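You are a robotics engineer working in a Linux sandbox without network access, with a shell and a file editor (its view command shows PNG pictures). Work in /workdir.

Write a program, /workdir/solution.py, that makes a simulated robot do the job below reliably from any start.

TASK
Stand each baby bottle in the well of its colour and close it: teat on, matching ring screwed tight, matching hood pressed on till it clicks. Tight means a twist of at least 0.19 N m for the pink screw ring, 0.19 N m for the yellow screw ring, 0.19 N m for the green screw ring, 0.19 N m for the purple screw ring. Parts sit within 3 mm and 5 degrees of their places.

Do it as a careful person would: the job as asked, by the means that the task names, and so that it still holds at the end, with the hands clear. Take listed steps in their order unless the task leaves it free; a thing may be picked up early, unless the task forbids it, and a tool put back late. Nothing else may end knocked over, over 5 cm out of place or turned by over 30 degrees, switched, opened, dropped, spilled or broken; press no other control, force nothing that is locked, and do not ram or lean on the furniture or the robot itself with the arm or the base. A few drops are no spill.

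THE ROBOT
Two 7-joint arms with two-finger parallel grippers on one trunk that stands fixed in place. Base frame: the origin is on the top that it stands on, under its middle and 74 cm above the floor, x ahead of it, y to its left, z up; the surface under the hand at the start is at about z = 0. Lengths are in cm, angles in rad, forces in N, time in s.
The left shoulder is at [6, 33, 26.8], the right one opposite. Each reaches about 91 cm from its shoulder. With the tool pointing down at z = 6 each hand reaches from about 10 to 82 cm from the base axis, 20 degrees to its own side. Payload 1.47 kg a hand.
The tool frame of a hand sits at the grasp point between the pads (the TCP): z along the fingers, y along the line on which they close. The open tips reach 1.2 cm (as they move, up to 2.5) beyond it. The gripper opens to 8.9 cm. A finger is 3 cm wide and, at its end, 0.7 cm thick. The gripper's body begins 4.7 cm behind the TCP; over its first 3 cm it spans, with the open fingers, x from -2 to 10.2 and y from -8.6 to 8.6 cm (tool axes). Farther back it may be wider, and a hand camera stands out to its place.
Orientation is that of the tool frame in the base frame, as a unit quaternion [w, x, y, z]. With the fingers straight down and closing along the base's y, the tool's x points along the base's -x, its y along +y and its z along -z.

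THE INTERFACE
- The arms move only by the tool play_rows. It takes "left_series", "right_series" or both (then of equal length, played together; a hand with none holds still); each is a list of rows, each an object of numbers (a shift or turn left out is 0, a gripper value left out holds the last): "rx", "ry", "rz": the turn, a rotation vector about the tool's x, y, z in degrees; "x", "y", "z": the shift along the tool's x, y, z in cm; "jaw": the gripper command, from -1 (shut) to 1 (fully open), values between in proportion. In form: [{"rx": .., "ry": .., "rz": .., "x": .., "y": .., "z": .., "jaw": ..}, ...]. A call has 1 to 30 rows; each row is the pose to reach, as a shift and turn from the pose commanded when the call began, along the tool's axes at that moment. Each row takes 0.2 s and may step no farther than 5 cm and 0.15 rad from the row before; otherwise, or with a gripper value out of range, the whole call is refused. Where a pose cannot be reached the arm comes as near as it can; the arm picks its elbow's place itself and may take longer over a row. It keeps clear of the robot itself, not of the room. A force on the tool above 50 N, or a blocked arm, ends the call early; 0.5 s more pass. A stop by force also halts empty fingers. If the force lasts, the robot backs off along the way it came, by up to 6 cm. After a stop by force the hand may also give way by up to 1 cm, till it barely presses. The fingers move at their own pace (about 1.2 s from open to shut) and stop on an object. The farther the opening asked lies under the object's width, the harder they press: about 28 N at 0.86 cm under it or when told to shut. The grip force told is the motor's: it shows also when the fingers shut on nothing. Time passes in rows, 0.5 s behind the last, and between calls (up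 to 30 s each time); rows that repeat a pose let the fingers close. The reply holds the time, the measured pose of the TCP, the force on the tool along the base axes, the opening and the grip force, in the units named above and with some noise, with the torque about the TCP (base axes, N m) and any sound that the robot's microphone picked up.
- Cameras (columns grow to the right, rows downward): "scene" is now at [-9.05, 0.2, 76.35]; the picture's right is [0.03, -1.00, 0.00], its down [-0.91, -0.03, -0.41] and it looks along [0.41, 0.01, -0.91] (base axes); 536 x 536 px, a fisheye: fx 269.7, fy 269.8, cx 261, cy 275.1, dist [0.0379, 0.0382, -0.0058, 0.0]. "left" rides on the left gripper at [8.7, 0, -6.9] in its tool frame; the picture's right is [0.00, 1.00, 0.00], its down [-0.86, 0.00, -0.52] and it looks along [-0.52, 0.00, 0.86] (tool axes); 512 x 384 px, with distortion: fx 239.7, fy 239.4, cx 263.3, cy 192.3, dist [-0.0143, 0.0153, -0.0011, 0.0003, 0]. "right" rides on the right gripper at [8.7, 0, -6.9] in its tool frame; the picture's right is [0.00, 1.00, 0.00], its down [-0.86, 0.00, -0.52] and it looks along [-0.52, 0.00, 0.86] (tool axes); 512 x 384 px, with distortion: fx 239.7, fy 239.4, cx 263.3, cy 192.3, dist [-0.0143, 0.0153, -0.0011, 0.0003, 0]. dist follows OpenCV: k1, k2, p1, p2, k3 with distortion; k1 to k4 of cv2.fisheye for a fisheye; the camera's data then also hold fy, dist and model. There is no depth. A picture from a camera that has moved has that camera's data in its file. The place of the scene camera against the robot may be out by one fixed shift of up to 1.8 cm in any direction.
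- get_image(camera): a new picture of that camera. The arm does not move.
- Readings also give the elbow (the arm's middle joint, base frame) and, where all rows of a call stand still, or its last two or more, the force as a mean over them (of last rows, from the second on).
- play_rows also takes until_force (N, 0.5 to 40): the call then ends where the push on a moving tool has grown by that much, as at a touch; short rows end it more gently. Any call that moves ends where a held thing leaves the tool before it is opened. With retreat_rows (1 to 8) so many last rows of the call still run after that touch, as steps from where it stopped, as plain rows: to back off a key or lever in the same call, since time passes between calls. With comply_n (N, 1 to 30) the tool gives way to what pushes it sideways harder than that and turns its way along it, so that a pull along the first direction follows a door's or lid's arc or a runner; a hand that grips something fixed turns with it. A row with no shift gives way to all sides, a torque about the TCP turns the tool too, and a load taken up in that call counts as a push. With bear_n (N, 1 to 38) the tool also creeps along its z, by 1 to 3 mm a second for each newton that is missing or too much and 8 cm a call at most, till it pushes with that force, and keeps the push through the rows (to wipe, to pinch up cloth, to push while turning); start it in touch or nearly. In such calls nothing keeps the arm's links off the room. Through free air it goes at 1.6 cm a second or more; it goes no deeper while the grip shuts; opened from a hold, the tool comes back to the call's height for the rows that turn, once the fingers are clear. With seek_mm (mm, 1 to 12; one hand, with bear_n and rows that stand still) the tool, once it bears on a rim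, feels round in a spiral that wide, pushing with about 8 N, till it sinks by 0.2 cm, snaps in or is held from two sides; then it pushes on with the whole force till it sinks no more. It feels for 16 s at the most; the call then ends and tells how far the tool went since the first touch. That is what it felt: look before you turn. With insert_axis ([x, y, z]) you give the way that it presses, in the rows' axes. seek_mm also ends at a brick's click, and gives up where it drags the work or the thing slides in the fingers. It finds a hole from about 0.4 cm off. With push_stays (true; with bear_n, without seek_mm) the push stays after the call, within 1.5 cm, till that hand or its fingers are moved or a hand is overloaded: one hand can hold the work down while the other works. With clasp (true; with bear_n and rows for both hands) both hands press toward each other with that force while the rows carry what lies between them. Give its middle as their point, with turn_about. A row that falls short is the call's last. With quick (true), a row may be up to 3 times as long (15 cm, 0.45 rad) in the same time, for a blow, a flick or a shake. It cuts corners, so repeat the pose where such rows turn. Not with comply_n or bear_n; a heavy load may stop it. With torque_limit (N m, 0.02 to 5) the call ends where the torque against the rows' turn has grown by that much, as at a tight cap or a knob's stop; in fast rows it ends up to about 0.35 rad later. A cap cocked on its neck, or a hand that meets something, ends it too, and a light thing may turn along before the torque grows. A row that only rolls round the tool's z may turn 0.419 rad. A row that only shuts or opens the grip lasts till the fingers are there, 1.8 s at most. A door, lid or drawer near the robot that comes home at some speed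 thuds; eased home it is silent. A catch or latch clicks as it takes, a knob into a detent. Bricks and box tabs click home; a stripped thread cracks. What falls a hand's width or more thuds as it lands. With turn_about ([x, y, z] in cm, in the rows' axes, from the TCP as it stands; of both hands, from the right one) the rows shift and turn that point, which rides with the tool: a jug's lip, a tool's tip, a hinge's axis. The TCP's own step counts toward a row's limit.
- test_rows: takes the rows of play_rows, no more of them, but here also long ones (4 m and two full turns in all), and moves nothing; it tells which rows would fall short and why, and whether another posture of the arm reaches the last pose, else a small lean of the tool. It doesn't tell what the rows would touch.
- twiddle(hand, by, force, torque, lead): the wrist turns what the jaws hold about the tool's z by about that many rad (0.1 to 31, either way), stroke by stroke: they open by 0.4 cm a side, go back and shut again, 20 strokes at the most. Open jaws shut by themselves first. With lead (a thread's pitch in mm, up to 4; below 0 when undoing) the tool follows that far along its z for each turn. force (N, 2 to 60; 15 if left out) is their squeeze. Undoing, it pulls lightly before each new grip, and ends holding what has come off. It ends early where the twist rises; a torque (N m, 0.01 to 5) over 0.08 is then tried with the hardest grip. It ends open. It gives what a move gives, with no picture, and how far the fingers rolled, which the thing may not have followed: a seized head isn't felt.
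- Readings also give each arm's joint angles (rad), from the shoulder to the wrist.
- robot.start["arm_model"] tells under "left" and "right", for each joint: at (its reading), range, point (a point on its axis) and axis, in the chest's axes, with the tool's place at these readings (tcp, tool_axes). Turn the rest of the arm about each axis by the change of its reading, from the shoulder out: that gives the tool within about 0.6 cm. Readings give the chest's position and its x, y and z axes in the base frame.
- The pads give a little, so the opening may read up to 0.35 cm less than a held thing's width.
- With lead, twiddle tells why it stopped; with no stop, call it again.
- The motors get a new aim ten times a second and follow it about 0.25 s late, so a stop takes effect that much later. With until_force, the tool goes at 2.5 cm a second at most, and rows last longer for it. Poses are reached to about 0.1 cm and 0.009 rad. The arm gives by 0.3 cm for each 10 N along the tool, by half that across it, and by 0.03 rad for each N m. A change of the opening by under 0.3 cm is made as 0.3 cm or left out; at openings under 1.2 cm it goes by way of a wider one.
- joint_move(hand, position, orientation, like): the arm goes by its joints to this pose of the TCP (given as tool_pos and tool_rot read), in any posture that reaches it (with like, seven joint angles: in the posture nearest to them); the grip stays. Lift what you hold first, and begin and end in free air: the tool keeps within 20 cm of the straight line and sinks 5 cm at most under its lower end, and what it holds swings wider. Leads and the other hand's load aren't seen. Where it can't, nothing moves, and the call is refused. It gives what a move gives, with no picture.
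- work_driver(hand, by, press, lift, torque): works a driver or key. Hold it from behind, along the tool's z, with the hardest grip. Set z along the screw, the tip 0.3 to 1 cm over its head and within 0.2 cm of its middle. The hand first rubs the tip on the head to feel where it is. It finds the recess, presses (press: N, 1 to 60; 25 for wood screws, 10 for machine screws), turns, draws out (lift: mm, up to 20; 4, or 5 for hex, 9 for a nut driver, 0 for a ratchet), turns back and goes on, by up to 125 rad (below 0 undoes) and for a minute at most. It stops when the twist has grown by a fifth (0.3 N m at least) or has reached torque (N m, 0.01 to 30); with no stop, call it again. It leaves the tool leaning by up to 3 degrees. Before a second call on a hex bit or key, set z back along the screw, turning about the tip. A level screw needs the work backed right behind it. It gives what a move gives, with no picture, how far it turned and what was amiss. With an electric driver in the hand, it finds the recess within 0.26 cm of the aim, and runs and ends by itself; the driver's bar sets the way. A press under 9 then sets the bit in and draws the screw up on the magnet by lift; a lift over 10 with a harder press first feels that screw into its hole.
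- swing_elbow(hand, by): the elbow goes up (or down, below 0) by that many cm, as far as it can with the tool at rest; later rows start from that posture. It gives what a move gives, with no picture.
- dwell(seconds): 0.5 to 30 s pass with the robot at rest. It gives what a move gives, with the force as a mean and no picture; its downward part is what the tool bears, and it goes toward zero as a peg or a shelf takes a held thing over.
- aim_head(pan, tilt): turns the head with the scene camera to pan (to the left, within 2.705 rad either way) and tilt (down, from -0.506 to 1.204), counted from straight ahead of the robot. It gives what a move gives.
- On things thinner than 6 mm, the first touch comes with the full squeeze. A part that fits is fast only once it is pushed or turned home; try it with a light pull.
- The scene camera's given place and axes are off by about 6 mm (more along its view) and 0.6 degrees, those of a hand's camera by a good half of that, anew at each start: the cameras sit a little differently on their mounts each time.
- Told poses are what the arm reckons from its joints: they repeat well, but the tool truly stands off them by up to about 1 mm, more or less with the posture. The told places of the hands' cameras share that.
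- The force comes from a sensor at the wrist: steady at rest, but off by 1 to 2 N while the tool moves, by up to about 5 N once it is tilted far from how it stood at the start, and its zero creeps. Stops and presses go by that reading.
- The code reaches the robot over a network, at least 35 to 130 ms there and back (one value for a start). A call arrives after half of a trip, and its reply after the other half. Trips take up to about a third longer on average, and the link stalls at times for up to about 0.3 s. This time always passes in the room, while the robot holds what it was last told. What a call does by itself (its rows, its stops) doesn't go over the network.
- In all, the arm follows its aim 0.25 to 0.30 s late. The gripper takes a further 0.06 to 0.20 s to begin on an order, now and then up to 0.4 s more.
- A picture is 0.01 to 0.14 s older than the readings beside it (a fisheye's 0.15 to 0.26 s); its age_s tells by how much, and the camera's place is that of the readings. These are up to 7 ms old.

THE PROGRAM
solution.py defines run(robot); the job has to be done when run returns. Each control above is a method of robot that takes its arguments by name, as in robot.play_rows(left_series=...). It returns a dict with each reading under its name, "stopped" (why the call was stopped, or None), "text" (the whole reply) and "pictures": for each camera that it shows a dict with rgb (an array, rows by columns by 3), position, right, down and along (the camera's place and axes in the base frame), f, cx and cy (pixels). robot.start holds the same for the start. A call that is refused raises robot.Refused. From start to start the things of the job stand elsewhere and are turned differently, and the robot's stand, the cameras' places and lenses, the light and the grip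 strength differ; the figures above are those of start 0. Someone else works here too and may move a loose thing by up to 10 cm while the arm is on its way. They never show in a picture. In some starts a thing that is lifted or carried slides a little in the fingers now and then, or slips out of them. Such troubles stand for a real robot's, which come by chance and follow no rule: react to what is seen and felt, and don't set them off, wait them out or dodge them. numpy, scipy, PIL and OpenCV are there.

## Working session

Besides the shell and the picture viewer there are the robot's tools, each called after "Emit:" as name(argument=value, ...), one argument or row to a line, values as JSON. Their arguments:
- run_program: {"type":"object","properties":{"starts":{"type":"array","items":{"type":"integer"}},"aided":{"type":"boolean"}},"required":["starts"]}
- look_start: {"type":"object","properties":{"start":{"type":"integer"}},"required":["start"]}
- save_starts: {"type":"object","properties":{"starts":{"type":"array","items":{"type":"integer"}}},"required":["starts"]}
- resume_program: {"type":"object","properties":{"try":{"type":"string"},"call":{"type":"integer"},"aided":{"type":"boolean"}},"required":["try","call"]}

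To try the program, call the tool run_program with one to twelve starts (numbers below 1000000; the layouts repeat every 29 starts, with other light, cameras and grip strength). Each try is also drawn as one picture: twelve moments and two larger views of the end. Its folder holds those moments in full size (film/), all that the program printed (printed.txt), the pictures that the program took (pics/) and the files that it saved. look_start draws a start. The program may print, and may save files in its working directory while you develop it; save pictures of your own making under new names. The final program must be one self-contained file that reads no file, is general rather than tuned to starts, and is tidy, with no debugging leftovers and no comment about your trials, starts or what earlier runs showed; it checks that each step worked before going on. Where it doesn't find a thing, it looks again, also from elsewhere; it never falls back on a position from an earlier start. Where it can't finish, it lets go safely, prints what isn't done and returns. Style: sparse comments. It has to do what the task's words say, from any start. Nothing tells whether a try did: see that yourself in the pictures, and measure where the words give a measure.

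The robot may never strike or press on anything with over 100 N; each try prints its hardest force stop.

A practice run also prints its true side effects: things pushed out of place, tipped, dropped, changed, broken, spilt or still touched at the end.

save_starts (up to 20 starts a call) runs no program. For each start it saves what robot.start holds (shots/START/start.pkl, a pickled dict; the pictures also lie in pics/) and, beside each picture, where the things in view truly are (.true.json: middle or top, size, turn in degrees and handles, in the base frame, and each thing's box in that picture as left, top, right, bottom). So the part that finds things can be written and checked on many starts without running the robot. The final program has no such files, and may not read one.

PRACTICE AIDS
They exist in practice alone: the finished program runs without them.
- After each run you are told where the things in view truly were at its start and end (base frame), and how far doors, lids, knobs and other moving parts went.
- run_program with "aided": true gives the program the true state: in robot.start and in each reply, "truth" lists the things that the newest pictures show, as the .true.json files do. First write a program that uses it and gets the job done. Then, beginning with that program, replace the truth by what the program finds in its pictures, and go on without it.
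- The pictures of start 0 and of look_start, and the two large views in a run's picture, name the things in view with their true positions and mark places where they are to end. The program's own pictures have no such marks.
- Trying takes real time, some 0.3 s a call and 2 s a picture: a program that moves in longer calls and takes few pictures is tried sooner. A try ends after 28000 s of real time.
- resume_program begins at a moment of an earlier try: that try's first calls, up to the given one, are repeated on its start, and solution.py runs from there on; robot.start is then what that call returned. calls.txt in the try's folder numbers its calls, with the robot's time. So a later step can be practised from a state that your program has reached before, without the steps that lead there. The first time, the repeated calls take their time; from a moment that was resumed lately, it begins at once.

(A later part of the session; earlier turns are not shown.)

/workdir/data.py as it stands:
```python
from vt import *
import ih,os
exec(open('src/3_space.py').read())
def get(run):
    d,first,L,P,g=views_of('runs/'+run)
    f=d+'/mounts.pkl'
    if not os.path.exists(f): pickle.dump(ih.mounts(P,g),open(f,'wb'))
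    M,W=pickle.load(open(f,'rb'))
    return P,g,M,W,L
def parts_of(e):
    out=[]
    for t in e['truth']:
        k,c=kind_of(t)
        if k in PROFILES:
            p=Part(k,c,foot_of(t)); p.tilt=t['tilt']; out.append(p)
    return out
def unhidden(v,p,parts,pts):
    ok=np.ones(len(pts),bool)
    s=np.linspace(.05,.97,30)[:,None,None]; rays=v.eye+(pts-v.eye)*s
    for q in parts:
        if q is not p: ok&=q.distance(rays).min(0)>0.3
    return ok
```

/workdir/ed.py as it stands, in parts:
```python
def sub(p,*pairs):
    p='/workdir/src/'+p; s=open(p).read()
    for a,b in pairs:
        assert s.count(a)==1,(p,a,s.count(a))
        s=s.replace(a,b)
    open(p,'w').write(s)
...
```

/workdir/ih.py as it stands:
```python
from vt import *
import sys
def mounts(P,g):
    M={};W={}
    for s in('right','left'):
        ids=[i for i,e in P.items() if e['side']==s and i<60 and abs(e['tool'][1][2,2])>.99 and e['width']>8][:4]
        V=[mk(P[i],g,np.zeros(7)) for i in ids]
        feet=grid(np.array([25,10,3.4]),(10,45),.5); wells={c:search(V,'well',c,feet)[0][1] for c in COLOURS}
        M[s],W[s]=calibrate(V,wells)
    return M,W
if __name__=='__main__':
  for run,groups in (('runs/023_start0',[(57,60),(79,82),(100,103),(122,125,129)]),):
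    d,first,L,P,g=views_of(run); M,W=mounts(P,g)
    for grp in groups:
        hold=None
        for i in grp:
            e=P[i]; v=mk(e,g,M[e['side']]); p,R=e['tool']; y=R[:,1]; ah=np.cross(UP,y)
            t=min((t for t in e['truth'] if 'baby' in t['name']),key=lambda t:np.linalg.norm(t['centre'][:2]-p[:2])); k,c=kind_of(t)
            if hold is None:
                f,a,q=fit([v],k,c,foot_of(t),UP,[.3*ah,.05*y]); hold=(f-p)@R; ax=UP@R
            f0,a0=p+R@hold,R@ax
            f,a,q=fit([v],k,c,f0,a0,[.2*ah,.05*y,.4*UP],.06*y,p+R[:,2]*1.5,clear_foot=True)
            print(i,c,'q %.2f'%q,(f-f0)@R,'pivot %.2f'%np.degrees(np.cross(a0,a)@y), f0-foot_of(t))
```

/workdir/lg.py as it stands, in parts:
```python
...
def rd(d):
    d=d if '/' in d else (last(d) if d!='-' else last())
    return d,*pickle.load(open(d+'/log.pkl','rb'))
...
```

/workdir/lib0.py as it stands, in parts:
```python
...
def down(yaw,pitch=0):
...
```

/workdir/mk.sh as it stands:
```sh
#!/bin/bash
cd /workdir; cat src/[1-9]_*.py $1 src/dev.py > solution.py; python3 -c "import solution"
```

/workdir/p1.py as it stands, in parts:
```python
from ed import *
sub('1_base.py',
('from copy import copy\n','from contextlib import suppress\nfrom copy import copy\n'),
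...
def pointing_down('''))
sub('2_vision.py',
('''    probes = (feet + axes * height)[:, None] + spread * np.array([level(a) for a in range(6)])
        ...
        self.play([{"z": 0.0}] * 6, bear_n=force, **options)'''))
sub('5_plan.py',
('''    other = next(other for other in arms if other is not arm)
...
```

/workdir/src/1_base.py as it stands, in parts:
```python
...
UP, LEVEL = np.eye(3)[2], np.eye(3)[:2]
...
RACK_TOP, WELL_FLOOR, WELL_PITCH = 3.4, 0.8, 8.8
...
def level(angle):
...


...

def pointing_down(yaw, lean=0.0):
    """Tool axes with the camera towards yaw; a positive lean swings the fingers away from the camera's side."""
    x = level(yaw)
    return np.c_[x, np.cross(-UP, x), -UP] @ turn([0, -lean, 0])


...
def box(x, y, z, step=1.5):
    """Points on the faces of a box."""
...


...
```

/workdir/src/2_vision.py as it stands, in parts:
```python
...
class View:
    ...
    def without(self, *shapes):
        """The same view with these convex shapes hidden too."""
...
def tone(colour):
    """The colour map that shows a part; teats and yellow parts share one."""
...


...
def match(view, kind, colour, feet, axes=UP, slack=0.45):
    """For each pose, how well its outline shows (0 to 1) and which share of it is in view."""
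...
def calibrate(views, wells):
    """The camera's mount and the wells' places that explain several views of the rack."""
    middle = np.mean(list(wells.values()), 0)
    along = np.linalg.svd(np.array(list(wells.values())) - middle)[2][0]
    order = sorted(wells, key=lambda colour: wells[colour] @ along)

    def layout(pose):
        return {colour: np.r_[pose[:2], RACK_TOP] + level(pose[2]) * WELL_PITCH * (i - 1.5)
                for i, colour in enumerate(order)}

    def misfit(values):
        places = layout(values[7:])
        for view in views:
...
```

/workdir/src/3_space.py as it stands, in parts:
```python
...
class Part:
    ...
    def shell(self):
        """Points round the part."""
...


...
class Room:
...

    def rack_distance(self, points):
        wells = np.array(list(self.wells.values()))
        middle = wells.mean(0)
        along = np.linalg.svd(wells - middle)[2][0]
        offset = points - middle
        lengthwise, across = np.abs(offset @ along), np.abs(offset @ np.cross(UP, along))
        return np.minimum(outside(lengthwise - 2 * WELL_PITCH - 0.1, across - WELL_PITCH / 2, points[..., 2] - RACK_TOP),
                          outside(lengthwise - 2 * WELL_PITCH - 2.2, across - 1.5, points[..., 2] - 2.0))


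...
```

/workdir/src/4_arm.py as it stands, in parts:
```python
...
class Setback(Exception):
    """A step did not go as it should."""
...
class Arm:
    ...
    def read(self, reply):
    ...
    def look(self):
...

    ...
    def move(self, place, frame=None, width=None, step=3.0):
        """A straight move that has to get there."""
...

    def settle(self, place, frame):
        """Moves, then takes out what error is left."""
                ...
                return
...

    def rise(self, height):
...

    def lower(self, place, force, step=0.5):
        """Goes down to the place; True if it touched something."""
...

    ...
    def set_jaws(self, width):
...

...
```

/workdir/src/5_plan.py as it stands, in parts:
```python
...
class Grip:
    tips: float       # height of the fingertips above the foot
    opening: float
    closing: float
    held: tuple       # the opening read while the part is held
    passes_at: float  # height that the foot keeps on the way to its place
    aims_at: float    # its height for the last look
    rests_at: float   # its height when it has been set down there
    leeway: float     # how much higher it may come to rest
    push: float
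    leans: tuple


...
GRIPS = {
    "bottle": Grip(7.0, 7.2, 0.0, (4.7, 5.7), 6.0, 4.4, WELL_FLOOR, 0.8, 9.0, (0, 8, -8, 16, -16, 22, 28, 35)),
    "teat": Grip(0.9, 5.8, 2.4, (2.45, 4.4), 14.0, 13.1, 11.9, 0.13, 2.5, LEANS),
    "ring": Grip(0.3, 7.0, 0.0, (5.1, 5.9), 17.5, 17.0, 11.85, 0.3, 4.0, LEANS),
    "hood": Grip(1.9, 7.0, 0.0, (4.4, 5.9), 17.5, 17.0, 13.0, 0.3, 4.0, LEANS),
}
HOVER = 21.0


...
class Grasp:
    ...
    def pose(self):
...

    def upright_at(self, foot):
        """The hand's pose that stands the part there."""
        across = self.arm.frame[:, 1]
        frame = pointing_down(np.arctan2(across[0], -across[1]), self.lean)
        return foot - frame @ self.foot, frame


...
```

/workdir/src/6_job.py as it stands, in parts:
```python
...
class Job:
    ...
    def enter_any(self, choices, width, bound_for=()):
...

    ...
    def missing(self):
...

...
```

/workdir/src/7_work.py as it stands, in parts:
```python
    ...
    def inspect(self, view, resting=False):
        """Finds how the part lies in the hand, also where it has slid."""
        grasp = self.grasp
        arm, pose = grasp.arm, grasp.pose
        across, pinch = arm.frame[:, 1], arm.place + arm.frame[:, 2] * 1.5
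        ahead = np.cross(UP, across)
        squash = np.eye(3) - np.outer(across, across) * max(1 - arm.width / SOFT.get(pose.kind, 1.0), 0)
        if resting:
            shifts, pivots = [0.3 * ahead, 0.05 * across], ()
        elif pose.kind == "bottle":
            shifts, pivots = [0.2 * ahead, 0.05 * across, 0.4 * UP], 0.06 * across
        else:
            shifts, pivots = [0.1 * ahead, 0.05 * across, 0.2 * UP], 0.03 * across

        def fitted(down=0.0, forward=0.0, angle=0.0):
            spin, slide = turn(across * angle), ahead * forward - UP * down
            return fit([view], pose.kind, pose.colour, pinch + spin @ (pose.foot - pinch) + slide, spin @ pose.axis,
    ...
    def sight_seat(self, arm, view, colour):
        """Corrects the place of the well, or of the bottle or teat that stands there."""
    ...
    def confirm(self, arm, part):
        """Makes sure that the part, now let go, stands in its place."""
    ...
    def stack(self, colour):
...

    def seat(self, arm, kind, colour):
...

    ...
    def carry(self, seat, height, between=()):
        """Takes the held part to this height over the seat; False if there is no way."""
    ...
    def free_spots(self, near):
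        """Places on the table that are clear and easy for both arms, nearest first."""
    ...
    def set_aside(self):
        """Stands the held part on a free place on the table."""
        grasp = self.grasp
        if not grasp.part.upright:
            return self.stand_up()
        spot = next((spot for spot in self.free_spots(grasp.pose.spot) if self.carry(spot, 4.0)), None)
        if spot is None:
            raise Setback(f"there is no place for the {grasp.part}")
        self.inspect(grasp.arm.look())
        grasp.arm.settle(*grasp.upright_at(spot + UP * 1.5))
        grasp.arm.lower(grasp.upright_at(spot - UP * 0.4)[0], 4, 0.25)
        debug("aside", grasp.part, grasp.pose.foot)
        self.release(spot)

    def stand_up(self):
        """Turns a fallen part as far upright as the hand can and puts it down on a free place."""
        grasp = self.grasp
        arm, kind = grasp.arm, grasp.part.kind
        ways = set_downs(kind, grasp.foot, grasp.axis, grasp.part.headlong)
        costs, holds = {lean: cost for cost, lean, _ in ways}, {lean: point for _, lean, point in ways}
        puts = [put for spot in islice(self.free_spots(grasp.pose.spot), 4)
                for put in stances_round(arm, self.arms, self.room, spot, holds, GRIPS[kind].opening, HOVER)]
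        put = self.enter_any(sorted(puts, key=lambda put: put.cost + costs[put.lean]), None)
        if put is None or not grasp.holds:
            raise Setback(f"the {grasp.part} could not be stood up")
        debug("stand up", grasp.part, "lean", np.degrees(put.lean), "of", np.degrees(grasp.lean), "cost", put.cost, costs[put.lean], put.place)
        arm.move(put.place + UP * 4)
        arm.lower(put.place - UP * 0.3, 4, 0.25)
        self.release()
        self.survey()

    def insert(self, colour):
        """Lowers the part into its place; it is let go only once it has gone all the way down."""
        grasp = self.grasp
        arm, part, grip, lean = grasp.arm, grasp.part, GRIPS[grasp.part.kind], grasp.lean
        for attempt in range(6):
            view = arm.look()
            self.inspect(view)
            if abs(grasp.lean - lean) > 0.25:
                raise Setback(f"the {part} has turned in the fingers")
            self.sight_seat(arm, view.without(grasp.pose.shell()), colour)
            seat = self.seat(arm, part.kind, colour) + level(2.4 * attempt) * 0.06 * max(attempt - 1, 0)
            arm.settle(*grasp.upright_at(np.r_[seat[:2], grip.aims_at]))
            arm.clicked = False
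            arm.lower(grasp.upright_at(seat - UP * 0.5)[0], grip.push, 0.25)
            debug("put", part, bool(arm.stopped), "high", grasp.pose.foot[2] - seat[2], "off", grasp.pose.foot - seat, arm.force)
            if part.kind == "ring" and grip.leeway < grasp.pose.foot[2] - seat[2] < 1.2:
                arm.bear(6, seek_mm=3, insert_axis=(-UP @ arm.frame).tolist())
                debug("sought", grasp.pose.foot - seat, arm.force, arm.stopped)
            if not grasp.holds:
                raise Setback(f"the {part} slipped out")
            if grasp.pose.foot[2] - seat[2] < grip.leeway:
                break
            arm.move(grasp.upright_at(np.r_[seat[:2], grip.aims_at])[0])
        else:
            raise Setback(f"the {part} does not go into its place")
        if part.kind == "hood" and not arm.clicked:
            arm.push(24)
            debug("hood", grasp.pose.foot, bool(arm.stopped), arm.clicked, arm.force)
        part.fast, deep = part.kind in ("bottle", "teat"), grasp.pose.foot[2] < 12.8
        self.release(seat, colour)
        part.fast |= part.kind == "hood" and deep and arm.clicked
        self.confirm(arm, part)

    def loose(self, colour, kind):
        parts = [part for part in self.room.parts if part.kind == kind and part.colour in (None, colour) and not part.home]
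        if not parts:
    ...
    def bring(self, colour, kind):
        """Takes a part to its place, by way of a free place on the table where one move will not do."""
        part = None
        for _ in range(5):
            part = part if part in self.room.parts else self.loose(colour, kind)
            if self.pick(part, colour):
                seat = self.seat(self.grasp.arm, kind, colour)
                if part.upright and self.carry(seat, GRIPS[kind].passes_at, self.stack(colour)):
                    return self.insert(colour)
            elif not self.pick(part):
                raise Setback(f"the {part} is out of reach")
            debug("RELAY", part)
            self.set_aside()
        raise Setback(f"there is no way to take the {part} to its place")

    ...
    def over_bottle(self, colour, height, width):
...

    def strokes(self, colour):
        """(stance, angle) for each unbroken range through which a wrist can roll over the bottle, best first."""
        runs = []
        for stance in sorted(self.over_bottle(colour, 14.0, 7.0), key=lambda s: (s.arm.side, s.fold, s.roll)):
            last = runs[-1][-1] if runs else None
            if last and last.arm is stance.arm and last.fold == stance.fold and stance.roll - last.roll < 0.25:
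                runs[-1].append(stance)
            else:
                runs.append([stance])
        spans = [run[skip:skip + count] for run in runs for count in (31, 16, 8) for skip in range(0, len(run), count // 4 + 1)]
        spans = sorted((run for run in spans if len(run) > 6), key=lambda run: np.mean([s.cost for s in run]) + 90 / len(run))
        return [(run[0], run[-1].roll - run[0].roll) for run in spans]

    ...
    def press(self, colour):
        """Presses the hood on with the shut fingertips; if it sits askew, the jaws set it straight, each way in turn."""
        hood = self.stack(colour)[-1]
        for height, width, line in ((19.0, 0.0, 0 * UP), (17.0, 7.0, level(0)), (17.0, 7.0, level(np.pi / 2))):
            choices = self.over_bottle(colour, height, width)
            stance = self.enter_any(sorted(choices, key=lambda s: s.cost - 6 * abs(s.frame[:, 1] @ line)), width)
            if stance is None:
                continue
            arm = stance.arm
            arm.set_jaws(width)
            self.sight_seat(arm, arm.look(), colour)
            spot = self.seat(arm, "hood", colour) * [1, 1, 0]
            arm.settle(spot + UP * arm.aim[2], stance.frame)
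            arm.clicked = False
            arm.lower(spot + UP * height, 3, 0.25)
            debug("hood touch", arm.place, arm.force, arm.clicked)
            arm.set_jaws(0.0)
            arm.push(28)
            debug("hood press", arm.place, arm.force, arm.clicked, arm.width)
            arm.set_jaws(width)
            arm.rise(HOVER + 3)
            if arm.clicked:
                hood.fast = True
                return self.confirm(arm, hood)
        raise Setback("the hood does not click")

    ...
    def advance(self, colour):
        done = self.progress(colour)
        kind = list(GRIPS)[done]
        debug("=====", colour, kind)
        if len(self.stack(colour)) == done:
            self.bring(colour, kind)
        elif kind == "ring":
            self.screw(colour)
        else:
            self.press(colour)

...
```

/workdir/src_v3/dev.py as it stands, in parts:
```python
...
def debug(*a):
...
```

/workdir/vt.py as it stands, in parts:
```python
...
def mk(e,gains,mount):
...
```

```bash
cd /workdir; head -70 runs/035_start9/log.txt | cut -c1-190
```

```text
0 before [25.0, -14.4, 6.6]/0 [25.0, -14.5, 14.1]/0 [25.1, -14.4, 14.2]/0
0 first [-0.01  0.13] F [0.2 0.2 0. ] T [-0.04  0.02  0.  ] 0.17 [25.0, -14.4, 6.6]/0 [25.0, -14.4, 14.1]/0 [24.9, -14.3, 13.0]/0
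1 before [25.0, -14.4, 6.6]/0 [25.0, -14.4, 14.1]/0 [24.9, -14.3, 14.2]/0
1 first [-0.04  0.12] F [ 0.1 -1.   6.6] T [-0.15 -0.03  0.  ] 0.51 [25.0, -14.4, 6.6]/0 [25.0, -14.4, 14.0]/0 [24.9, -14.3, 13.3]/0
    hop [ 0.59 -1.92] F [-0.4  0.   6.5] T [ 0.05 -0.13  0.  ] 0.53 [25.1, -14.3, 6.6]/1 [25.1, -14.3, 14.1]/1 [25.0, -14.4, 13.3]/0
    hop [2.31 0.79] F [-0.7 -1.2  6.8] T [-0.07  0.2   0.05] 0.49 [25.0, -14.3, 6.5]/0 [24.8, -14.3, 13.9]/1 [25.0, -14.3, 13.3]/2
    hop [-2.54 -0.62] F [-0.1 -0.1  7.8] T [-0.05 -0.16  0.  ] 0.56 [25.1, -14.4, 6.6]/1 [25.1, -14.4, 14.1]/1 [25.1, -14.4, 13.4]/1
    hop [ 2.25 -0.59] F [ 0.3 -0.1  7.5] T [ 0.11 -0.12  0.01] 0.54 [25.1, -14.3, 6.6]/1 [25.1, -14.2, 14.1]/1 [25.2, -14.3, 13.3]/1
    hop [1.68 1.52] F [-0.1  0.   0. ] T [0.01 0.01 0.  ] 0.12 [25.0, -14.4, 6.6]/0 [24.9, -14.4, 14.1]/0 [25.0, -14.4, 12.9]/2
2 before [25.0, -14.4, 6.6]/0 [24.9, -14.4, 14.1]/0 [25.0, -14.4, 14.2]/2
2 first [ 0.05 -0.12] F [-0.6  0.2  8.6] T [0.19 0.04 0.02] 0.57 [25.0, -14.3, 6.5]/1 [25.0, -14.3, 13.9]/1 [25.1, -14.5, 13.4]/2
    tilt [0.2 0.9 0.2] 1.26 [25.0, -14.4, 6.6]/0 [24.9, -14.4, 14.1]/0 [24.8, -14.8, 14.1]/4
    tilt [0.1 1.8 3.3] 0.68 [25.0, -14.4, 6.6]/0 [24.9, -14.4, 14.0]/1 [24.7, -14.8, 13.5]/4
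    tilt [-0.7  1.1  3.1] 0.68 [25.1, -14.3, 6.6]/2 [25.3, -14.2, 14.0]/2 [25.0, -14.6, 13.5]/4
    tilt [0.1 0.8 8.5] 0.61 [25.2, -14.2, 6.6]/3 [25.4, -14.0, 13.8]/3 [25.3, -14.4, 13.4]/2
3 before [25.0, -14.4, 6.6]/0 [24.9, -14.4, 14.0]/0 [25.1, -14.5, 14.2]/2
3 first [-0.11 -0.08] F [ 0.1 -0.2  7.5] T [ 0.02 -0.14 -0.01] 0.55 [25.1, -14.3, 6.6]/1 [25.0, -14.3, 13.9]/1 [24.9, -14.6, 13.4]/1
    hop [2.01 0.35] F [-0.1 -0.1  6.3] T [ 0.   -0.09  0.01] 0.5 [25.1, -14.4, 6.6]/1 [25.0, -14.4, 14.1]/1 [24.9, -14.6, 13.3]/1
    hop [1.63 0.05] F [-1.1  0.4  7.1] T [0.14 0.16 0.02] 0.52 [25.0, -14.4, 6.5]/0 [24.9, -14.4, 13.9]/0 [25.0, -14.6, 13.4]/1
    hop [-1.74  1.87] F [ 0.3 -0.4  5.9] T [-0.01 -0.11  0.  ] 0.5 [25.1, -14.3, 6.6]/1 [25.0, -14.3, 14.1]/1 [25.0, -14.5, 13.3]/0
    hop [ 1.92 -0.  ] F [-0.2  0.4  5.9] T [0.1  0.04 0.01] 0.49 [25.0, -14.3, 6.6]/0 [25.0, -14.4, 14.1]/0 [25.1, -14.5, 13.3]/1
    hop [-0.43  1.57] F [0. 0. 6.] T [0.13 0.01 0.  ] 0.48 [25.0, -14.3, 6.6]/1 [25.0, -14.3, 14.1]/1 [25.0, -14.4, 13.3]/1
4 before [25.0, -14.4, 6.6]/0 [24.9, -14.5, 14.1]/0 [24.9, -14.5, 14.3]/1
4 first [-0.02 -0.13] F [-1.   0.1  9.2] T [ 0.05 -0.1   0.  ] 0.57 [25.1, -14.3, 6.6]/1 [25.1, -14.4, 13.9]/1 [25.0, -14.6, 13.4]/1
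    tilt [0.3 0.8 0.1] 1.17 [25.0, -14.4, 6.6]/0 [24.9, -14.5, 14.1]/0 [24.7, -14.9, 14.0]/6
    tilt [0.6 1.3 2.3] 0.71 [25.0, -14.4, 6.6]/0 [24.9, -14.5, 14.0]/1 [24.7, -14.9, 13.5]/6
    tilt [0.3 0.8 0.3] 0.57 [25.0, -14.4, 6.6]/0 [24.9, -14.5, 14.0]/0 [24.9, -14.6, 13.4]/6
    tilt [0.2 1.  0.4] 0.21 [25.0, -14.4, 6.6]/1 [24.9, -14.6, 14.1]/1 [24.9, -14.5, 13.0]/1
5 before [25.0, -14.4, 6.6]/0 [24.9, -14.4, 14.1]/0 [24.9, -14.5, 14.3]/1
5 first [0.12 0.04] F [-0.1 -0.4  6.5] T [0.13 0.   0.  ] 0.48 [25.1, -14.3, 6.6]/1 [25.1, -14.3, 14.1]/1 [25.1, -14.4, 13.3]/1
    hop [0.2  2.16] F [-0.5  0.4  6.8] T [0.12 0.09 0.  ] 0.48 [25.0, -14.3, 6.6]/1 [25.0, -14.4, 14.1]/1 [25.1, -14.4, 13.3]/1
    hop [-0.99  1.66] F [ 0.2 -0.3  6.2] T [ 0.06 -0.09 -0.01] 0.5 [25.1, -14.3, 6.6]/1 [25.1, -14.4, 14.1]/1 [25.0, -14.4, 13.3]/0
    hop [1.55 1.09] F [ 0.  -0.2  0. ] T [0.02 0.01 0.  ] 0.22 [25.0, -14.4, 6.6]/0 [25.0, -14.4, 14.1]/0 [25.0, -14.4, 13.0]/1
6 before [25.0, -14.4, 6.6]/0 [25.0, -14.4, 14.1]/0 [25.0, -14.4, 14.3]/1
6 first [-0.02  0.13] F [ 0.1 -0.6  5.6] T [ 0.03 -0.13  0.  ] 0.49 [25.1, -14.3, 6.6]/1 [25.1, -14.4, 14.1]/1 [24.9, -14.5, 13.3]/0
    tilt [0.4 0.9 0.2] 1.28 [25.0, -14.4, 6.6]/0 [24.9, -14.4, 14.1]/0 [25.0, -14.3, 14.1]/6
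    tilt [0.4 1.  0.5] 0.66 [25.0, -14.4, 6.6]/0 [24.9, -14.4, 14.1]/0 [25.0, -14.3, 13.5]/6
    tilt [0.3 1.1 0.4] 0.62 [24.9, -14.5, 6.7]/2 [24.6, -14.8, 14.1]/2 [24.8, -14.6, 13.5]/6
    tilt [0.4 1.  0. ] 0.2 [24.8, -14.5, 6.7]/2 [24.6, -14.8, 14.1]/2 [24.7, -14.7, 13.0]/1
7 before [25.0, -14.4, 6.6]/0 [24.9, -14.5, 14.1]/0 [24.8, -14.7, 14.3]/1
7 first [-0.12 -0.05] F [-0.3 -0.1  6.9] T [ 0.1  -0.11  0.  ] 0.56 [25.0, -14.4, 6.5]/0 [25.0, -14.5, 13.9]/0 [24.8, -14.6, 13.4]/0
    hop [1.86 1.5 ] F [-0.1  0.   6. ] T [0.02 0.   0.02] 0.5 [25.0, -14.4, 6.6]/0 [25.0, -14.4, 14.1]/0 [24.9, -14.6, 13.3]/0
    hop [0.21 0.35] F [-0.3 -0.3  4.7] T [ 0.04 -0.03  0.  ] 0.5 [25.0, -14.4, 6.6]/1 [25.0, -14.4, 14.1]/1 [24.9, -14.5, 13.3]/0
    hop [0.95 1.01] F [-0.1  0.1  4.6] T [ 0.07 -0.07  0.  ] 0.49 [25.0, -14.4, 6.6]/0 [24.9, -14.4, 14.1]/0 [25.0, -14.5, 13.3]/0
    hop [1.74 1.49] F [ 0.  -0.2  0.3] T [0.03 0.01 0.  ] 0.27 [25.0, -14.4, 6.6]/0 [24.9, -14.5, 14.1]/0 [25.0, -14.5, 13.1]/0
8 before [25.0, -14.4, 6.6]/0 [24.9, -14.5, 14.1]/0 [25.0, -14.5, 14.3]/0
8 first [0.08 0.11] F [-0.2  0.3  3.7] T [ 0.   -0.05  0.01] 0.49 [25.0, -14.4, 6.6]/0 [25.0, -14.4, 14.1]/0 [25.0, -14.5, 13.3]/0
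    tilt [0.6 0.6 0.5] 1.27 [25.0, -14.4, 6.6]/0 [24.9, -14.5, 14.1]/0 [25.2, -14.7, 14.1]/7
    tilt [0.1 0.9 0.5] 0.64 [25.0, -14.4, 6.6]/0 [24.9, -14.5, 14.1]/0 [25.1, -14.7, 13.5]/7
    tilt [0.5 0.6 1.2] 0.66 [24.9, -14.3, 6.6]/1 [24.8, -14.4, 14.1]/1 [24.9, -14.5, 13.5]/6
    tilt [1.1 0.5 5.5] 0.52 [24.9, -14.4, 6.6]/0 [24.9, -14.4, 14.1]/0 [24.8, -14.5, 13.3]/1
9 before [24.9, -14.4, 6.6]/0 [24.8, -14.4, 14.1]/0 [24.7, -14.5, 14.3]/1
9 first [-0.06 -0.11] F [ 0.3 -0.3  5.7] T [ 0.03 -0.08 -0.01] 0.58 [24.9, -14.4, 6.5]/0 [24.9, -14.4, 13.9]/0 [24.7, -14.8, 13.4]/0
    hop [1.46 0.66] F [ 0.3 -1.1  5.6] T [ 0.13 -0.07 -0.01] 0.59 [25.0, -14.4, 6.6]/0 [24.9, -14.4, 13.9]/0 [24.8, -14.7, 13.4]/0
    hop [1.3  2.77] F [-0.7 -0.4  6.5] T [0.07 0.01 0.02] 0.57 [25.0, -14.3, 6.6]/1 [24.9, -14.3, 13.9]/1 [24.9, -14.7, 13.4]/1
    hop [0.25 1.23] F [ 0.  -0.1  6.2] T [0.1  0.05 0.01] 0.54 [25.0, -14.4, 6.6]/1 [24.9, -14.4, 13.9]/1 [24.9, -14.6, 13.4]/1
    hop [-0.64  1.67] F [ 0.2 -0.4  4.6] T [ 0.   -0.07  0.  ] 0.5 [25.0, -14.4, 6.6]/0 [24.9, -14.4, 14.1]/0 [24.8, -14.5, 13.3]/0
    hop [1.6  0.21] F [-0.2 -0.6  4.6] T [0.12 0.02 0.  ] 0.5 [25.0, -14.3, 6.6]/1 [25.0, -14.4, 14.1]/1 [24.9, -14.5, 13.3]/0
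10 before [24.9, -14.4, 6.6]/0 [24.8, -14.4, 14.1]/0 [24.9, -14.6, 14.3]/0
10 first [-0.11  0.06] F [-0.6 -0.5  5.8] T [ 0.03 -0.09 -0.01] 0.58 [25.0, -14.4, 6.6]/0 [24.9, -14.4, 13.9]/0 [24.7, -14.7, 13.4]/0
    tilt [0.3 0.8 0.5] 1.22 [24.9, -14.4, 6.6]/0 [24.8, -14.4, 14.1]/0 [24.8, -14.5, 14.1]/6
    tilt [0.3 0.6 4.4] 0.84 [25.0, -14.3, 6.6]/0 [24.9, -14.4, 14.0]/0 [24.9, -14.5, 13.7]/6
    tilt [1.4 2.4 4.9] 0.86 [24.9, -14.5, 6.6]/1 [24.7, -14.6, 13.9]/2 [24.7, -14.7, 13.7]/6
    tilt [1.7 2.5 6.2] 0.59 [24.9, -14.4, 6.6]/0 [24.8, -14.6, 13.9]/1 [24.7, -14.7, 13.4]/0
11 before [24.9, -14.4, 6.6]/0 [24.8, -14.5, 14.1]/0 [24.5, -14.9, 14.3]/0
11 first [ 0.13 -0.03] F [-1.   0.4  6.3] T [0.12 0.05 0.01] 0.56 [25.0, -14.4, 6.5]/0 [24.9, -14.5, 13.9]/0 [24.9, -14.8, 13.4]/0
    hop [-0.27  1.79] F [-0.1 -0.4  6.7] T [ 0.11 -0.05  0.  ] 0.57 [24.9, -14.4, 6.5]/0 [24.9, -14.4, 13.9]/0 [24.9, -14.6, 13.4]/0
    hop [0.95 1.79] F [-0.1  0.   4.3] T [0.03 0.02 0.  ] 0.5 [25.0, -14.4, 6.6]/0 [24.9, -14.4, 14.1]/0 [24.9, -14.6, 13.3]/0
    hop [-0.24  0.72] F [-0.6  0.   4.6] T [ 0.06 -0.11  0.01] 0.48 [25.0, -14.4, 6.6]/0 [24.9, -14.5, 14.1]/0 [24.9, -14.5, 13.3]/0
    hop [2.85 1.32] F [-0.7  0.1  4. ] T [ 0.07 -0.01  0.02] 0.51 [25.0, -14.4, 6.6]/0 [25.0, -14.5, 14.1]/0 [25.0, -14.5, 13.3]/0
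```

```bash
cd /workdir && cat > q11.py <<'E'
import sys,glob,re
from lg import *
rows=[]
for d in sorted(sum([glob.glob('runs/'+a+'*') for a in sys.argv[1:]],[])):
    try: d,first,L=rd(d)
    except Exception: continue
    notes=open(d+'/notes.txt').read().split('\n')
    for x in notes:
        m=re.match(r'\[(\d+)\] (put \w+ ring|sought) ',x)
        if not m: continue
        i=int(m.group(1)); n,a,r=L[i-1]; h='left' if 'left_series' in a else 'right'
        p=np.array(r[h+'_tool_pos'])
        T={t['name'].split()[-1]:t for t in r.get('truth',[]) if np.hypot(*(np.array(t['centre'][:2])-p[:2]))<3.5}
        if not {'ring','bottle'}<=set(T): continue
        z=T['ring']['centre'][2]
        if z>13.55: continue
        rows.append((T['ring']['yaw']-T['bottle']['yaw'],z<13.05,m.group(2)=='sought'))
R=np.array(rows,float); print(len(R),R[:,1].mean())
for n in (8,10,12,14,16,18,20,24):
    w=R[:,1]-R[:,1].mean(); c=(w*np.exp(1j*np.radians(R[:,0])*n)).sum()
    print(n,round(abs(c)/np.sqrt((w**2).sum()),2),round(np.degrees(np.angle(c))))
for k in range(0,30,5): s=R[(R[:,0]%30>=k)&(R[:,0]%30<k+5)]; print(k,int(s[:,1].sum()),len(s))
E
python3 q11.py 028 029 033
```

```text
143 0.5174825174825175
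8 0.95 63
10 1.95 42
12 0.88 4
14 1.26 152
16 0.42 168
18 1.03 -51
20 2.7 -110
24 2.76 -42
0 11 14
5 7 28
10 15 20
15 14 32
20 11 31
25 16 18
```

```bash
cd /workdir && cat ds.py | head -40; cat q6.py | head -40; grep -h "calibration" runs/033_start9/notes.txt | cut -c1-200
```

```text
import numpy as np,cv2,json,glob,re,pickle,lg
np.set_printoptions(precision=2,suppress=True,linewidth=220)
def debug(*a): pass
def load(run):
    d,first,L=lg.rd(run)
    files=sorted((f for f in glob.glob(d+'/pics/*.png') if not f.split('/')[-1].startswith('000')),key=lambda f:int(f.split('/')[-1].split('_')[0]))
    last=first; out={}; k=0
    for i,(n,a,r) in enumerate(L,1):
        if n=='get_image':
            if k>=len(files): break
            side=a['camera']; p=dict(r['pictures'][side]); p['file']=files[k]; k+=1
            assert side in p['file'],(i,p['file'])
            e=dict(i=i,side=side,pic=p,truth=r.get('truth',[]))
            if side!='scene': e.update(tool=(np.array(last[side+'_tool_pos']),lg.Rq(last[side+'_tool_rot'])),width=last[side+'_grip_width'])
            out[i]=e
        elif 'left_tool_pos' in r: last=r
    return d,first,L,out
def rgb(e):
    if 'rgb' not in e['pic']: e['pic']['rgb']=cv2.imread(e['pic']['file'])[...,::-1].copy()
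    return e['pic']
from data import *
E=[];IM=[]
for r in sorted(glob.glob('runs/02[89]_start*')):
    try: P,g,M,W,L=get(r[5:])
    except Exception as ex: print(r,'fail'); continue
    N=open(r+'/notes.txt').read()
    for m in re.finditer(r'\[(\d+)\] in hand (\w+) hood .*foot \[(.*)\]\n\[\d+\] seat bottle .*\] \[(.*)\]',N):
        i=int(m[1]); e=P[i]; v=mk(e,g,M[e['side']]); hood=np.array(m[3].split(),float); bot=np.array(m[4].split(),float)
        if hood[2]<15: continue
        T={p.kind:p for p in parts_of(e) if np.linalg.norm((p.foot-hood)[:2])<2}
        if not {'teat','ring','hood'}<=set(T): continue
        v2=v.without(Part('hood',m[2],hood).shell())
        f,_,q=fit([v2],'ring',m[2],np.r_[bot[:2],11.3],UP,.15*LEVEL)
        f2,_,q2=fit([v2],'teat',None,np.r_[bot[:2],11.9],UP,.15*LEVEL)
        y=e['tool'][1][:,1]; ah=np.cross(UP,y); B=np.c_[ah,y][:2]
        E.append((*((hood-T['hood'].foot)[:2]@B),*((bot-T['ring'].foot)[:2]@B),*((f-T['ring'].foot)[:2]@B),*((f2-T['ring'].foot)[:2]@B),q,q2,hood[2]-T['hood'].foot[2],T['ring'].foot[2]))
        print(r[5:],i,m[2][:3],np.array(E[-1]))
        if len(IM)<6 and i%3==0: IM.append(zoom(v,hood-UP*2,[(outlines('ring',m[2],f[None],UP,v.eye,64)[0][1][0],(0,0,255)),(outlines('hood',m[2],hood[None],UP,v.eye,64)[0][1][0],(0,255,0))],half=110,k=2))
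E=np.array(E); print(len(E)); print('hood | bottle | ring | teat')
print(E.mean(0)); print(E.std(0))
for k in(2,4,6): d=E[:,:2]-E[:,k:k+2]; print(d.mean(0),d.std(0))
cv2.imwrite('v/q.png',np.vstack([np.hstack(IM[:3]),np.hstack(IM[3:6])]))
[29] calibration 14 sightings, error 0.15 [-0.24  0.18 -0.01  0.01 -0.   -0.    0.   25.06 -9.97 -1.57]
[44] calibration 14 sightings, error 0.09 [ -0.05  -0.01  -0.27   0.    -0.    -0.    -0.    25.04 -10.01  -1.57]
```

```bash
cd /workdir && cat data.py; cat > q12.py <<'E'
# in-hand fits with and without masking like-coloured things
from data import *
import sys
def rack_shell(wells):
    w=np.array(list(wells.values())); m=w.mean(0); a=np.linalg.svd(w-m)[2][0]; c=np.cross(UP,a)
    return np.array([m*[1,1,0]+a*s*(2*WELL_PITCH+.1)+c*t*WELL_PITCH/2+UP*z for s in(-1,1) for t in(-1,1) for z in(0,RACK_TOP)])
def infit(view,kind,colour,foot,axis,tool,width,k=1):
    place,frame=tool; across=frame[:,1]; pinch=place+frame[:,2]*1.5; ahead=np.cross(UP,across)
    squash=np.eye(3)-np.outer(across,across)*max(1-width/SOFT.get(kind,1.0),0)
    return fit([view],kind,colour,foot,axis,[.1*k*ahead,.05*across,.2*k*UP],.03*k*across,pinch,squash,clear_foot=True)
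OUT=[]
for r in sorted(sum([glob.glob(f'runs/{a}_start*') for a in sys.argv[1:]],[])):
    P,g,M,W,L=get(r[5:]); N=open(r+'/notes.txt').read(); held=None
    for m in re.finditer(r'\[(\d+)\] in hand (\w+ )?(ring|hood|teat) .*foot \[(.*)\]\n\[\d+\] (\w+)',N):
        i=int(m[1]); e=P[i]; kind=m[3]; colour=m[2] and m[2].strip(); foot=np.array(m[4].split(),float); place,frame=e['tool']
        T=min((p for p in parts_of(e) if p.kind==kind),key=lambda p:np.linalg.norm(p.foot-foot),default=None)
        if T is None: continue
        if foot[2]<.5: held=((foot-place)@frame,UP@frame,(T.foot-place)@frame); continue
        if held is None: continue
        f0,a0=place+frame@held[0],frame@held[1]; slide=(T.foot-place)@frame-held[2]; held=None
        v=mk(e,g,M[e['side']]); others=[p for p in parts_of(e) if np.linalg.norm(p.foot-T.foot)>1e-6 and tone(p.colour)==tone(colour)]
        # truth lists only what is in view
        v2=v.without(*[p.shell() for p in others],*([rack_shell(W[e['side']] if e['side'] in W else W)] if tone(colour)=='amber' else []))
        res=[]
        ahead=np.cross(UP,frame[:,1])
        for vv in(v,v2):
            f,a,q=infit(vv,kind,colour,f0,a0,e['tool'],e['width']); res.append([*((f-f0)@frame),np.degrees(np.cross(a0,a)@frame[:,1]),q])
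            for d in(.6*ahead,-.6*ahead,.6*UP):
                f,a,q=infit(vv,kind,colour,f0+d,a0,e['tool'],e['width']); res[-1]+=[np.linalg.norm(f-f0-d),np.linalg.norm(f-f0),q]
        OUT.append((r[5:],i,kind,colour,slide,np.array(res)))
pickle.dump(OUT,open('q12.pkl','wb'))
for kind in('teat','ring','hood'):
  for amber in(0,1):
    S=[o for o in OUT if o[2]==kind and (tone(o[3])=='amber')==amber and np.linalg.norm(o[4])<.3]
    if not S: continue
    A=np.array([o[5] for o in S]); print(kind,'amber' if amber else '',len(S))
    for k in(0,1): print('   mean',A[:,k,:5].mean(0),'sd',A[:,k,:5].std(0),'max',np.linalg.norm(A[:,k,:3],axis=1).max().round(2),'minq',A[:,k,4].min().round(2),'pert',np.median(A[:,k,5:],0))
for o in OUT:
    if np.linalg.norm(o[4])>=.3 or np.linalg.norm(o[5][:,:3],axis=1).max()>.17: print(*o[:5],o[5][0,:5],o[5][1,:5])
E
python3 q12.py 033
```

```text
from vt import *
import ih,os
exec(open('src/3_space.py').read())
def get(run):
    d,first,L,P,g=views_of('runs/'+run)
    f=d+'/mounts.pkl'
    if not os.path.exists(f): pickle.dump(ih.mounts(P,g),open(f,'wb'))
    M,W=pickle.load(open(f,'rb'))
    return P,g,M,W,L
def parts_of(e):
    out=[]
    for t in e['truth']:
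        k,c=kind_of(t)
        if k in PROFILES:
            p=Part(k,c,foot_of(t)); p.tilt=t['tilt']; out.append(p)
    return out
def unhidden(v,p,parts,pts):
    ok=np.ones(len(pts),bool)
    s=np.linspace(.05,.97,30)[:,None,None]; rays=v.eye+(pts-v.eye)*s
    for q in parts:
        if q is not p: ok&=q.distance(rays).min(0)>0.3
    return ok
teat amber 41
   mean [ 0.02 -0.   -0.03  0.21  0.94] sd [0.04 0.03 0.07 0.37 0.09] max 0.45 minq 0.71 pert [0.41 0.48 0.98 0.39 0.46 1.   0.49 0.14 1.  ]
   mean [ 0.01 -0.   -0.02  0.14  0.94] sd [0.03 0.03 0.04 0.23 0.16] max 0.12 minq 0.0 pert [0.37 0.52 1.   0.36 0.48 1.   0.48 0.15 1.  ]
ring  31
   mean [-0.02  0.   -0.02 -0.    0.99] sd [0.03 0.03 0.04 0.37 0.02] max 0.1 minq 0.92 pert [0.43 0.48 1.   0.37 0.48 1.   0.49 0.14 1.  ]
   mean [-0.02  0.   -0.01 -0.27  0.99] sd [0.04 0.03 0.04 0.27 0.03] max 0.1 minq 0.92 pert [0.4  0.49 1.   0.34 0.48 1.   0.5  0.14 1.  ]
ring amber 10
   mean [-0.01 -0.   -0.03 -0.44  0.72] sd [0.02 0.03 0.04 0.25 0.06] max 0.1 minq 0.61 pert [0.37 0.55 0.67 0.32 0.5  0.71 0.48 0.15 0.7 ]
   mean [-0.01 -0.   -0.03 -0.47  0.86] sd [0.02 0.02 0.04 0.24 0.12] max 0.1 minq 0.68 pert [0.32 0.57 0.81 0.29 0.55 0.92 0.48 0.16 0.88]
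hood  28
   mean [ 0.01 -0.01 -0.03  0.03  0.88] sd [0.05 0.03 0.08 0.51 0.05] max 0.28 minq 0.76 pert [0.44 0.36 0.85 0.42 0.32 0.88 0.5  0.14 0.87]
   mean [ 0.01 -0.01 -0.03  0.04  0.93] sd [0.05 0.03 0.08 0.48 0.06] max 0.26 minq 0.77 pert [0.38 0.46 0.93 0.35 0.43 0.87 0.5  0.14 0.97]
hood amber 10
   mean [ 0.02 -0.01 -0.06  0.03  0.68] sd [0.04 0.02 0.02 0.29 0.06] max 0.11 minq 0.57 pert [0.38 0.49 0.63 0.32 0.4  0.61 0.47 0.17 0.67]
   mean [-0.02  0.01 -0.05 -0.23  0.98] sd [0.03 0.02 0.02 0.25 0.02] max 0.09 minq 0.96 pert [0.37 0.55 0.85 0.26 0.51 0.92 0.48 0.15 0.98]
033_start10 156 teat None [-0.02 -0.02  0.44] [ 0.13 -0.    0.4  -0.05  0.67] [ 0.05 -0.    0.39 -0.69  0.88]
033_start11 480 hood green [-0.02  0.    0.02] [-0.03 -0.02  0.15  0.05  0.81] [-0.01 -0.01  0.21 -0.04  0.87]
033_start15 497 hood pink [ 0.16  0.07 -0.21] [ 0.11  0.04 -0.25  0.73  0.91] [ 0.08  0.03 -0.25  0.82  0.97]
033_start15 538 hood green [-0.06  0.02 -0.37] [-0.04 -0.03 -0.39 -0.05  0.7 ] [ 0.05 -0.04 -0.4   0.41  0.84]
033_start7 392 ring purple [-0.4   0.04  0.29] [-0.21  0.   -0.19  0.84  1.  ] [-0.21  0.   -0.19  0.84  1.  ]
033_start9 224 teat None [ 0.06 -0.03  0.08] [ 0.17  0.   -0.42  1.95  0.9 ] [0.04 0.   0.06 0.17 0.67]
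033_start9 595 hood pink [ 0.04  0.01 -0.02] [ 0.   -0.   -0.17  0.01  0.87] [ 0.01  0.   -0.18  0.08  0.97]
```

```bash
cd /workdir && cp -r src src_v4 && cat ed.py x1.py && python3 - <<'E'
from ed import *
sub('3_space.py',
('''    def rack_distance(self, points):
        wells = np.array(list(self.wells.values()))
        middle = wells.mean(0)
        along = np.linalg.svd(wells - middle)[2][0]
        offset = points - middle
''','''    def rack_shell(self):
        middle, along = line_through(self.wells.values())
        corners = box(np.array([-2, 2]) * WELL_PITCH, np.array([-0.5, 0.5]) * WELL_PITCH, (-RACK_TOP, 0), 3.0)
        return middle + corners @ [along, np.cross(UP, along), UP]

    def rack_distance(self, points):
        middle, along = line_through(self.wells.values())
        offset = points - middle
'''))
sub('2_vision.py',
('''    middle = np.mean(list(wells.values()), 0)
    along = np.linalg.svd(np.array(list(wells.values())) - middle)[2][0]
''','''    middle, along = line_through(wells.values())
'''))
sub('1_base.py',
('''def pointing_down(''','''def line_through(points):
    """The middle and the direction of a row of points."""
    points = np.array(list(points))
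    return points.mean(0), np.linalg.svd(points - points.mean(0))[2][0]


def pointing_down('''))
sub('5_plan.py',
('''    push: float
''','''    slides: float     # how far it may slide in the fingers before it needs a new grip
    push: float
'''),
('WELL_FLOOR, 0.8, 9.0','WELL_FLOOR, 0.8, 2.0, 9.0'),('11.9, 0.13, 2.5','11.9, 0.13, 0.2, 2.5'),('11.85, 0.3, 4.0','11.85, 0.3, 0.2, 4.0'),('13.0, 0.3, 4.0','13.0, 0.3, 0.3, 4.0'),
('''    def upright_at(self, foot):
        """The hand's pose that stands the part there."""
        across = self.arm.frame[:, 1]
        frame = pointing_down(np.arctan2(across[0], -across[1]), self.lean)
''','''    def upright_at(self, foot, spin=0.0):
        """The hand's pose that stands the part there."""
        across = self.arm.frame[:, 1]
        frame = pointing_down(np.arctan2(across[0], -across[1]) + spin, self.lean)
'''))
sub('7_work.py',
('''        if resting:
            shifts, pivots = [0.3''','''        if pose.kind != "bottle":
            alike = [part for part in self.room.parts if part is not grasp.part and tone(part.colour) == tone(pose.colour)]
            view = view.without(*(part.shell() for part in alike))
            view = view.without(self.room.rack_shell()) if tone(pose.colour) == "amber" else view
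        if resting:
            shifts, pivots = [0.3'''),
('''        if not grasp.part.upright:
            return self.stand_up()
        spot = next((spot for spot in self.free_spots(grasp.pose.spot) if self.carry(spot, 4.0)), None)
        if spot is None:
            raise Setback(f"there is no place for the {grasp.part}")
''','''        spot = next((spot for spot in self.free_spots(grasp.pose.spot) if grasp.part.upright and self.carry(spot, 4.0)), None)
        if spot is None:
            return self.stand_up()
'''),
('''        """Turns a fallen part as far upright as the hand can and puts it down on a free place."""''',
 '''        """Turns the held part as far upright as the hand can and puts it down on a free place."""'''),
('''        """Lowers the part into its place; it is let go only once it has gone all the way down."""
        grasp = self.grasp
        arm, part, grip, lean = grasp.arm, grasp.part, GRIPS[grasp.part.kind], grasp.lean
        for attempt in range(6):
            view = arm.look()
            self.inspect(view)
            if abs(grasp.lean - lean) > 0.25:
                raise Setback(f"the {part} has turned in the fingers")
''','''        """Lowers the part into its place and lets go once it is all the way down; False if it needs a new grip."""
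        grasp, taken = self.grasp, copy(self.grasp)
        arm, part, grip = grasp.arm, grasp.part, GRIPS[grasp.part.kind]
        for attempt in range(4):
            view = arm.look()
            self.inspect(view)
            if abs(grasp.lean - taken.lean) > 0.25 or np.linalg.norm(grasp.foot - taken.foot) > grip.slides:
                debug("SLID", part, grasp.foot - taken.foot, np.degrees(grasp.lean - taken.lean))
                return False
'''),
('''            arm.settle(*grasp.upright_at(np.r_[seat[:2], grip.aims_at]))
''','''            arm.settle(*grasp.upright_at(np.r_[seat[:2], grip.aims_at], 0.13 * (-1) ** attempt if attempt else 0.0))
'''),
('''            raise Setback(f"the {part} does not go into its place")
''','''            debug("NOT IN", part)
            return False
'''),
('''        self.confirm(arm, part)

    def loose(''','''        self.confirm(arm, part)
        return True

    def loose('''),
('''                if part.upright and self.carry(seat, GRIPS[kind].passes_at, self.stack(colour)):
                    return self.insert(colour)
''','''                if part.upright and self.carry(seat, GRIPS[kind].passes_at, self.stack(colour)) and self.insert(colour):
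                    return
'''),
('''    def strokes(self, colour):''','''    def enter_over(self, colour, height, width, line):
        """Brings a hand over the bottle, closing along the line if it can; gives the arm and the middle of the seat."""
        choices = sorted(self.over_bottle(colour, height, width), key=lambda s: s.cost - 6 * abs(s.frame[:, 1] @ line))
        stance = self.enter_any(choices, width)
        if stance is None:
            raise Setback(f"no hand gets at the {colour} bottle")
        arm = stance.arm
        arm.set_jaws(width)
        self.sight_seat(arm, arm.look(), colour)
        spot = self.seat(arm, "hood", colour) * [1, 1, 0]
        arm.settle(spot + UP * arm.aim[2], stance.frame)
        return arm, spot

    def feel_for(self, colour, kind):
        """A missing part may have come down in its place, if askew; there the jaws find it and set it straight."""
        grip, felt = GRIPS[kind], False
        height = grip.rests_at + grip.tips + 2.6
        for line in (level(0), level(np.pi / 2)):
            arm, spot = self.enter_over(colour, height, grip.opening, line)
            if not arm.lower(spot + UP * height, 4):
                arm.set_jaws(grip.held[0] - 0.1)
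                felt |= grip.held[0] < arm.width < grip.held[1]
                debug("FELT", colour, kind, arm.width)
                arm.set_jaws(grip.opening)
            arm.rise(HOVER + 2)
        if felt:
            part = Part(kind, None if kind == "teat" else colour, spot + UP * grip.rests_at, home=colour, fast=kind in LAID)
            self.room.parts.append(part)
            self.confirm(arm, part)
        return felt

    def strokes(self, colour):'''),
('''            choices = self.over_bottle(colour, height, width)
            stance = self.enter_any(sorted(choices, key=lambda s: s.cost - 6 * abs(s.frame[:, 1] @ line)), width)
            if stance is None:
                continue
            arm = stance.arm
            arm.set_jaws(width)
            self.sight_seat(arm, arm.look(), colour)
            spot = self.seat(arm, "hood", colour) * [1, 1, 0]
            arm.settle(spot + UP * arm.aim[2], stance.frame)
''','''            arm, spot = self.enter_over(colour, height, width, line)
'''),
('part.kind in ("bottle", "teat"), grasp','part.kind in LAID, grasp'),
('''            self.bring(colour, kind)
        elif''','''            if not ((kind, None if kind == "teat" else colour) in self.missing() and self.feel_for(colour, kind)):
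                self.bring(colour, kind)
        elif'''))
sub('5_plan.py',('HOVER = 21.0\n','LAID = ("bottle", "teat")  # these only have to be set in place\nHOVER = 21.0\n'))
E
./mk.sh
```

```text
def sub(p,*pairs):
    p='/workdir/src/'+p; s=open(p).read()
    for a,b in pairs:
        assert s.count(a)==1,(p,a,s.count(a))
        s=s.replace(a,b)
    open(p,'w').write(s)
def between(p,a,b,new):
    p='/workdir/src/'+p; s=open(p).read(); i=s.index(a); j=s.index(b,i) if b else len(s); open(p,'w').write(s[:i]+new+s[j:])

# dev only: tip some parts over, then let the program right them
def _tumble(self, part, lean, height, rng):
    orig = self.choices
    want = 22 if lean < 0 else (-40 if part.kind != "bottle" else -16)
    self.choices = lambda p, colour=None, room=None: sorted(orig(p), key=lambda e: e[0] + abs(np.degrees(e[1].lean) - want) / 2)
    ok = self.pick(part); del self.choices
    if not ok: return
    arm = self.grasp.arm
    spots = list(self.free_spots(part.spot))
    puts = [s for spot in spots[:3] for s in stances_round(arm, self.arms, self.room, spot + UP * height, {np.radians(lean): np.zeros(3)}, 7.0, HOVER)]
    put = self.enter_any(sorted(puts, key=lambda s: s.cost + 3 * rng.random()), None)
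    if put is None:
        debug("NO TUMBLE"); return self.set_aside()
    arm.move(put.place); self.grasp = None; arm.set_jaws(8.5); arm.rise(HOVER); arm.look()
    self.room.parts.append(Part("hood", "pink", put.place * [1, 1, 0], home="x"))
    debug("TUMBLED", part, put.place)
def _work(self):
    self.prepare()
    rng = np.random.default_rng(int(self.robot.start["left_tool_pos"][0] * 1000))
    for kind, (lean, height) in (("ring", (-95, 9)), ("hood", [(-70, 6), (88, 13)][rng.integers(2)]), ("teat", (-85, 7.5)), ("bottle", (-62, 6.5))):
        parts = [p for p in self.room.parts if p.kind == kind and p.home != "x" and robot_distance(p.foot, self.arms) > 18]
        part = parts[rng.integers(len(parts))]
        try: _tumble(self, part, lean, height, rng)
        except self.troubles as e: debug("TUMBLE FAILED", e); self.free_hands()
    self.room.parts = [p for p in self.room.parts if p.home != "x"]
    self.survey()
    debug("START RIGHTING")
    for _ in range(9):
        fallen = [p for p in self.room.parts if not p.upright]
        if not fallen: break
        def step(part=fallen[_ % len(fallen)]):
            if not self.pick(part): 
                raise Setback("out of reach")
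            self.set_aside()
        self.attempt(step)
Job.work = _work
```

```bash
cd /workdir && cat > x3.py <<'E'

# dev only: lets one part of each kind fall on its way, to practise the recovery
_carry, _init = Job.carry, Job.__init__
def _new(self, robot):
    _init(self, robot)
    self.rng = np.random.default_rng(int(abs(robot.start["left_tool_pos"][0]) * 1000) + 1)
    self.drops = {kind: int(self.rng.integers(4)) for kind in GRIPS}
def _drop_carry(self, seat, height, between=()):
    kind, arm = self.grasp.part.kind, self.grasp.arm
    if seat[2] < 0.5: return _carry(self, seat, height, between)
    self.drops[kind] -= 1
    if self.drops[kind] != -1: return _carry(self, seat, height, between)
    at_seat, follow = self.rng.random() < 0.3, arm.follow
    def part_way(poses, *a, **k):
        del arm.follow
        if at_seat:
            follow(poses); arm.move(arm.aim + level(self.rng.uniform(0, 6.3)) * 0.35 + UP * (GRIPS[kind].aims_at - height))
        else: follow(poses[:max(int(len(poses) * self.rng.uniform(0.25, 0.9)), 2)])
        debug("DROP", self.grasp.part, "at seat" if at_seat else "", self.grasp.pose.foot)
        arm.set_jaws(7.0); arm.set_jaws(7.0)
        return False
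    arm.follow = part_way
    try: return _carry(self, seat, height, between)
    finally: arm.__dict__.pop("follow", None)
Job.carry, Job.__init__ = _drop_carry, _new
E
./mk.sh x3.py
```

```text
(no output)
```

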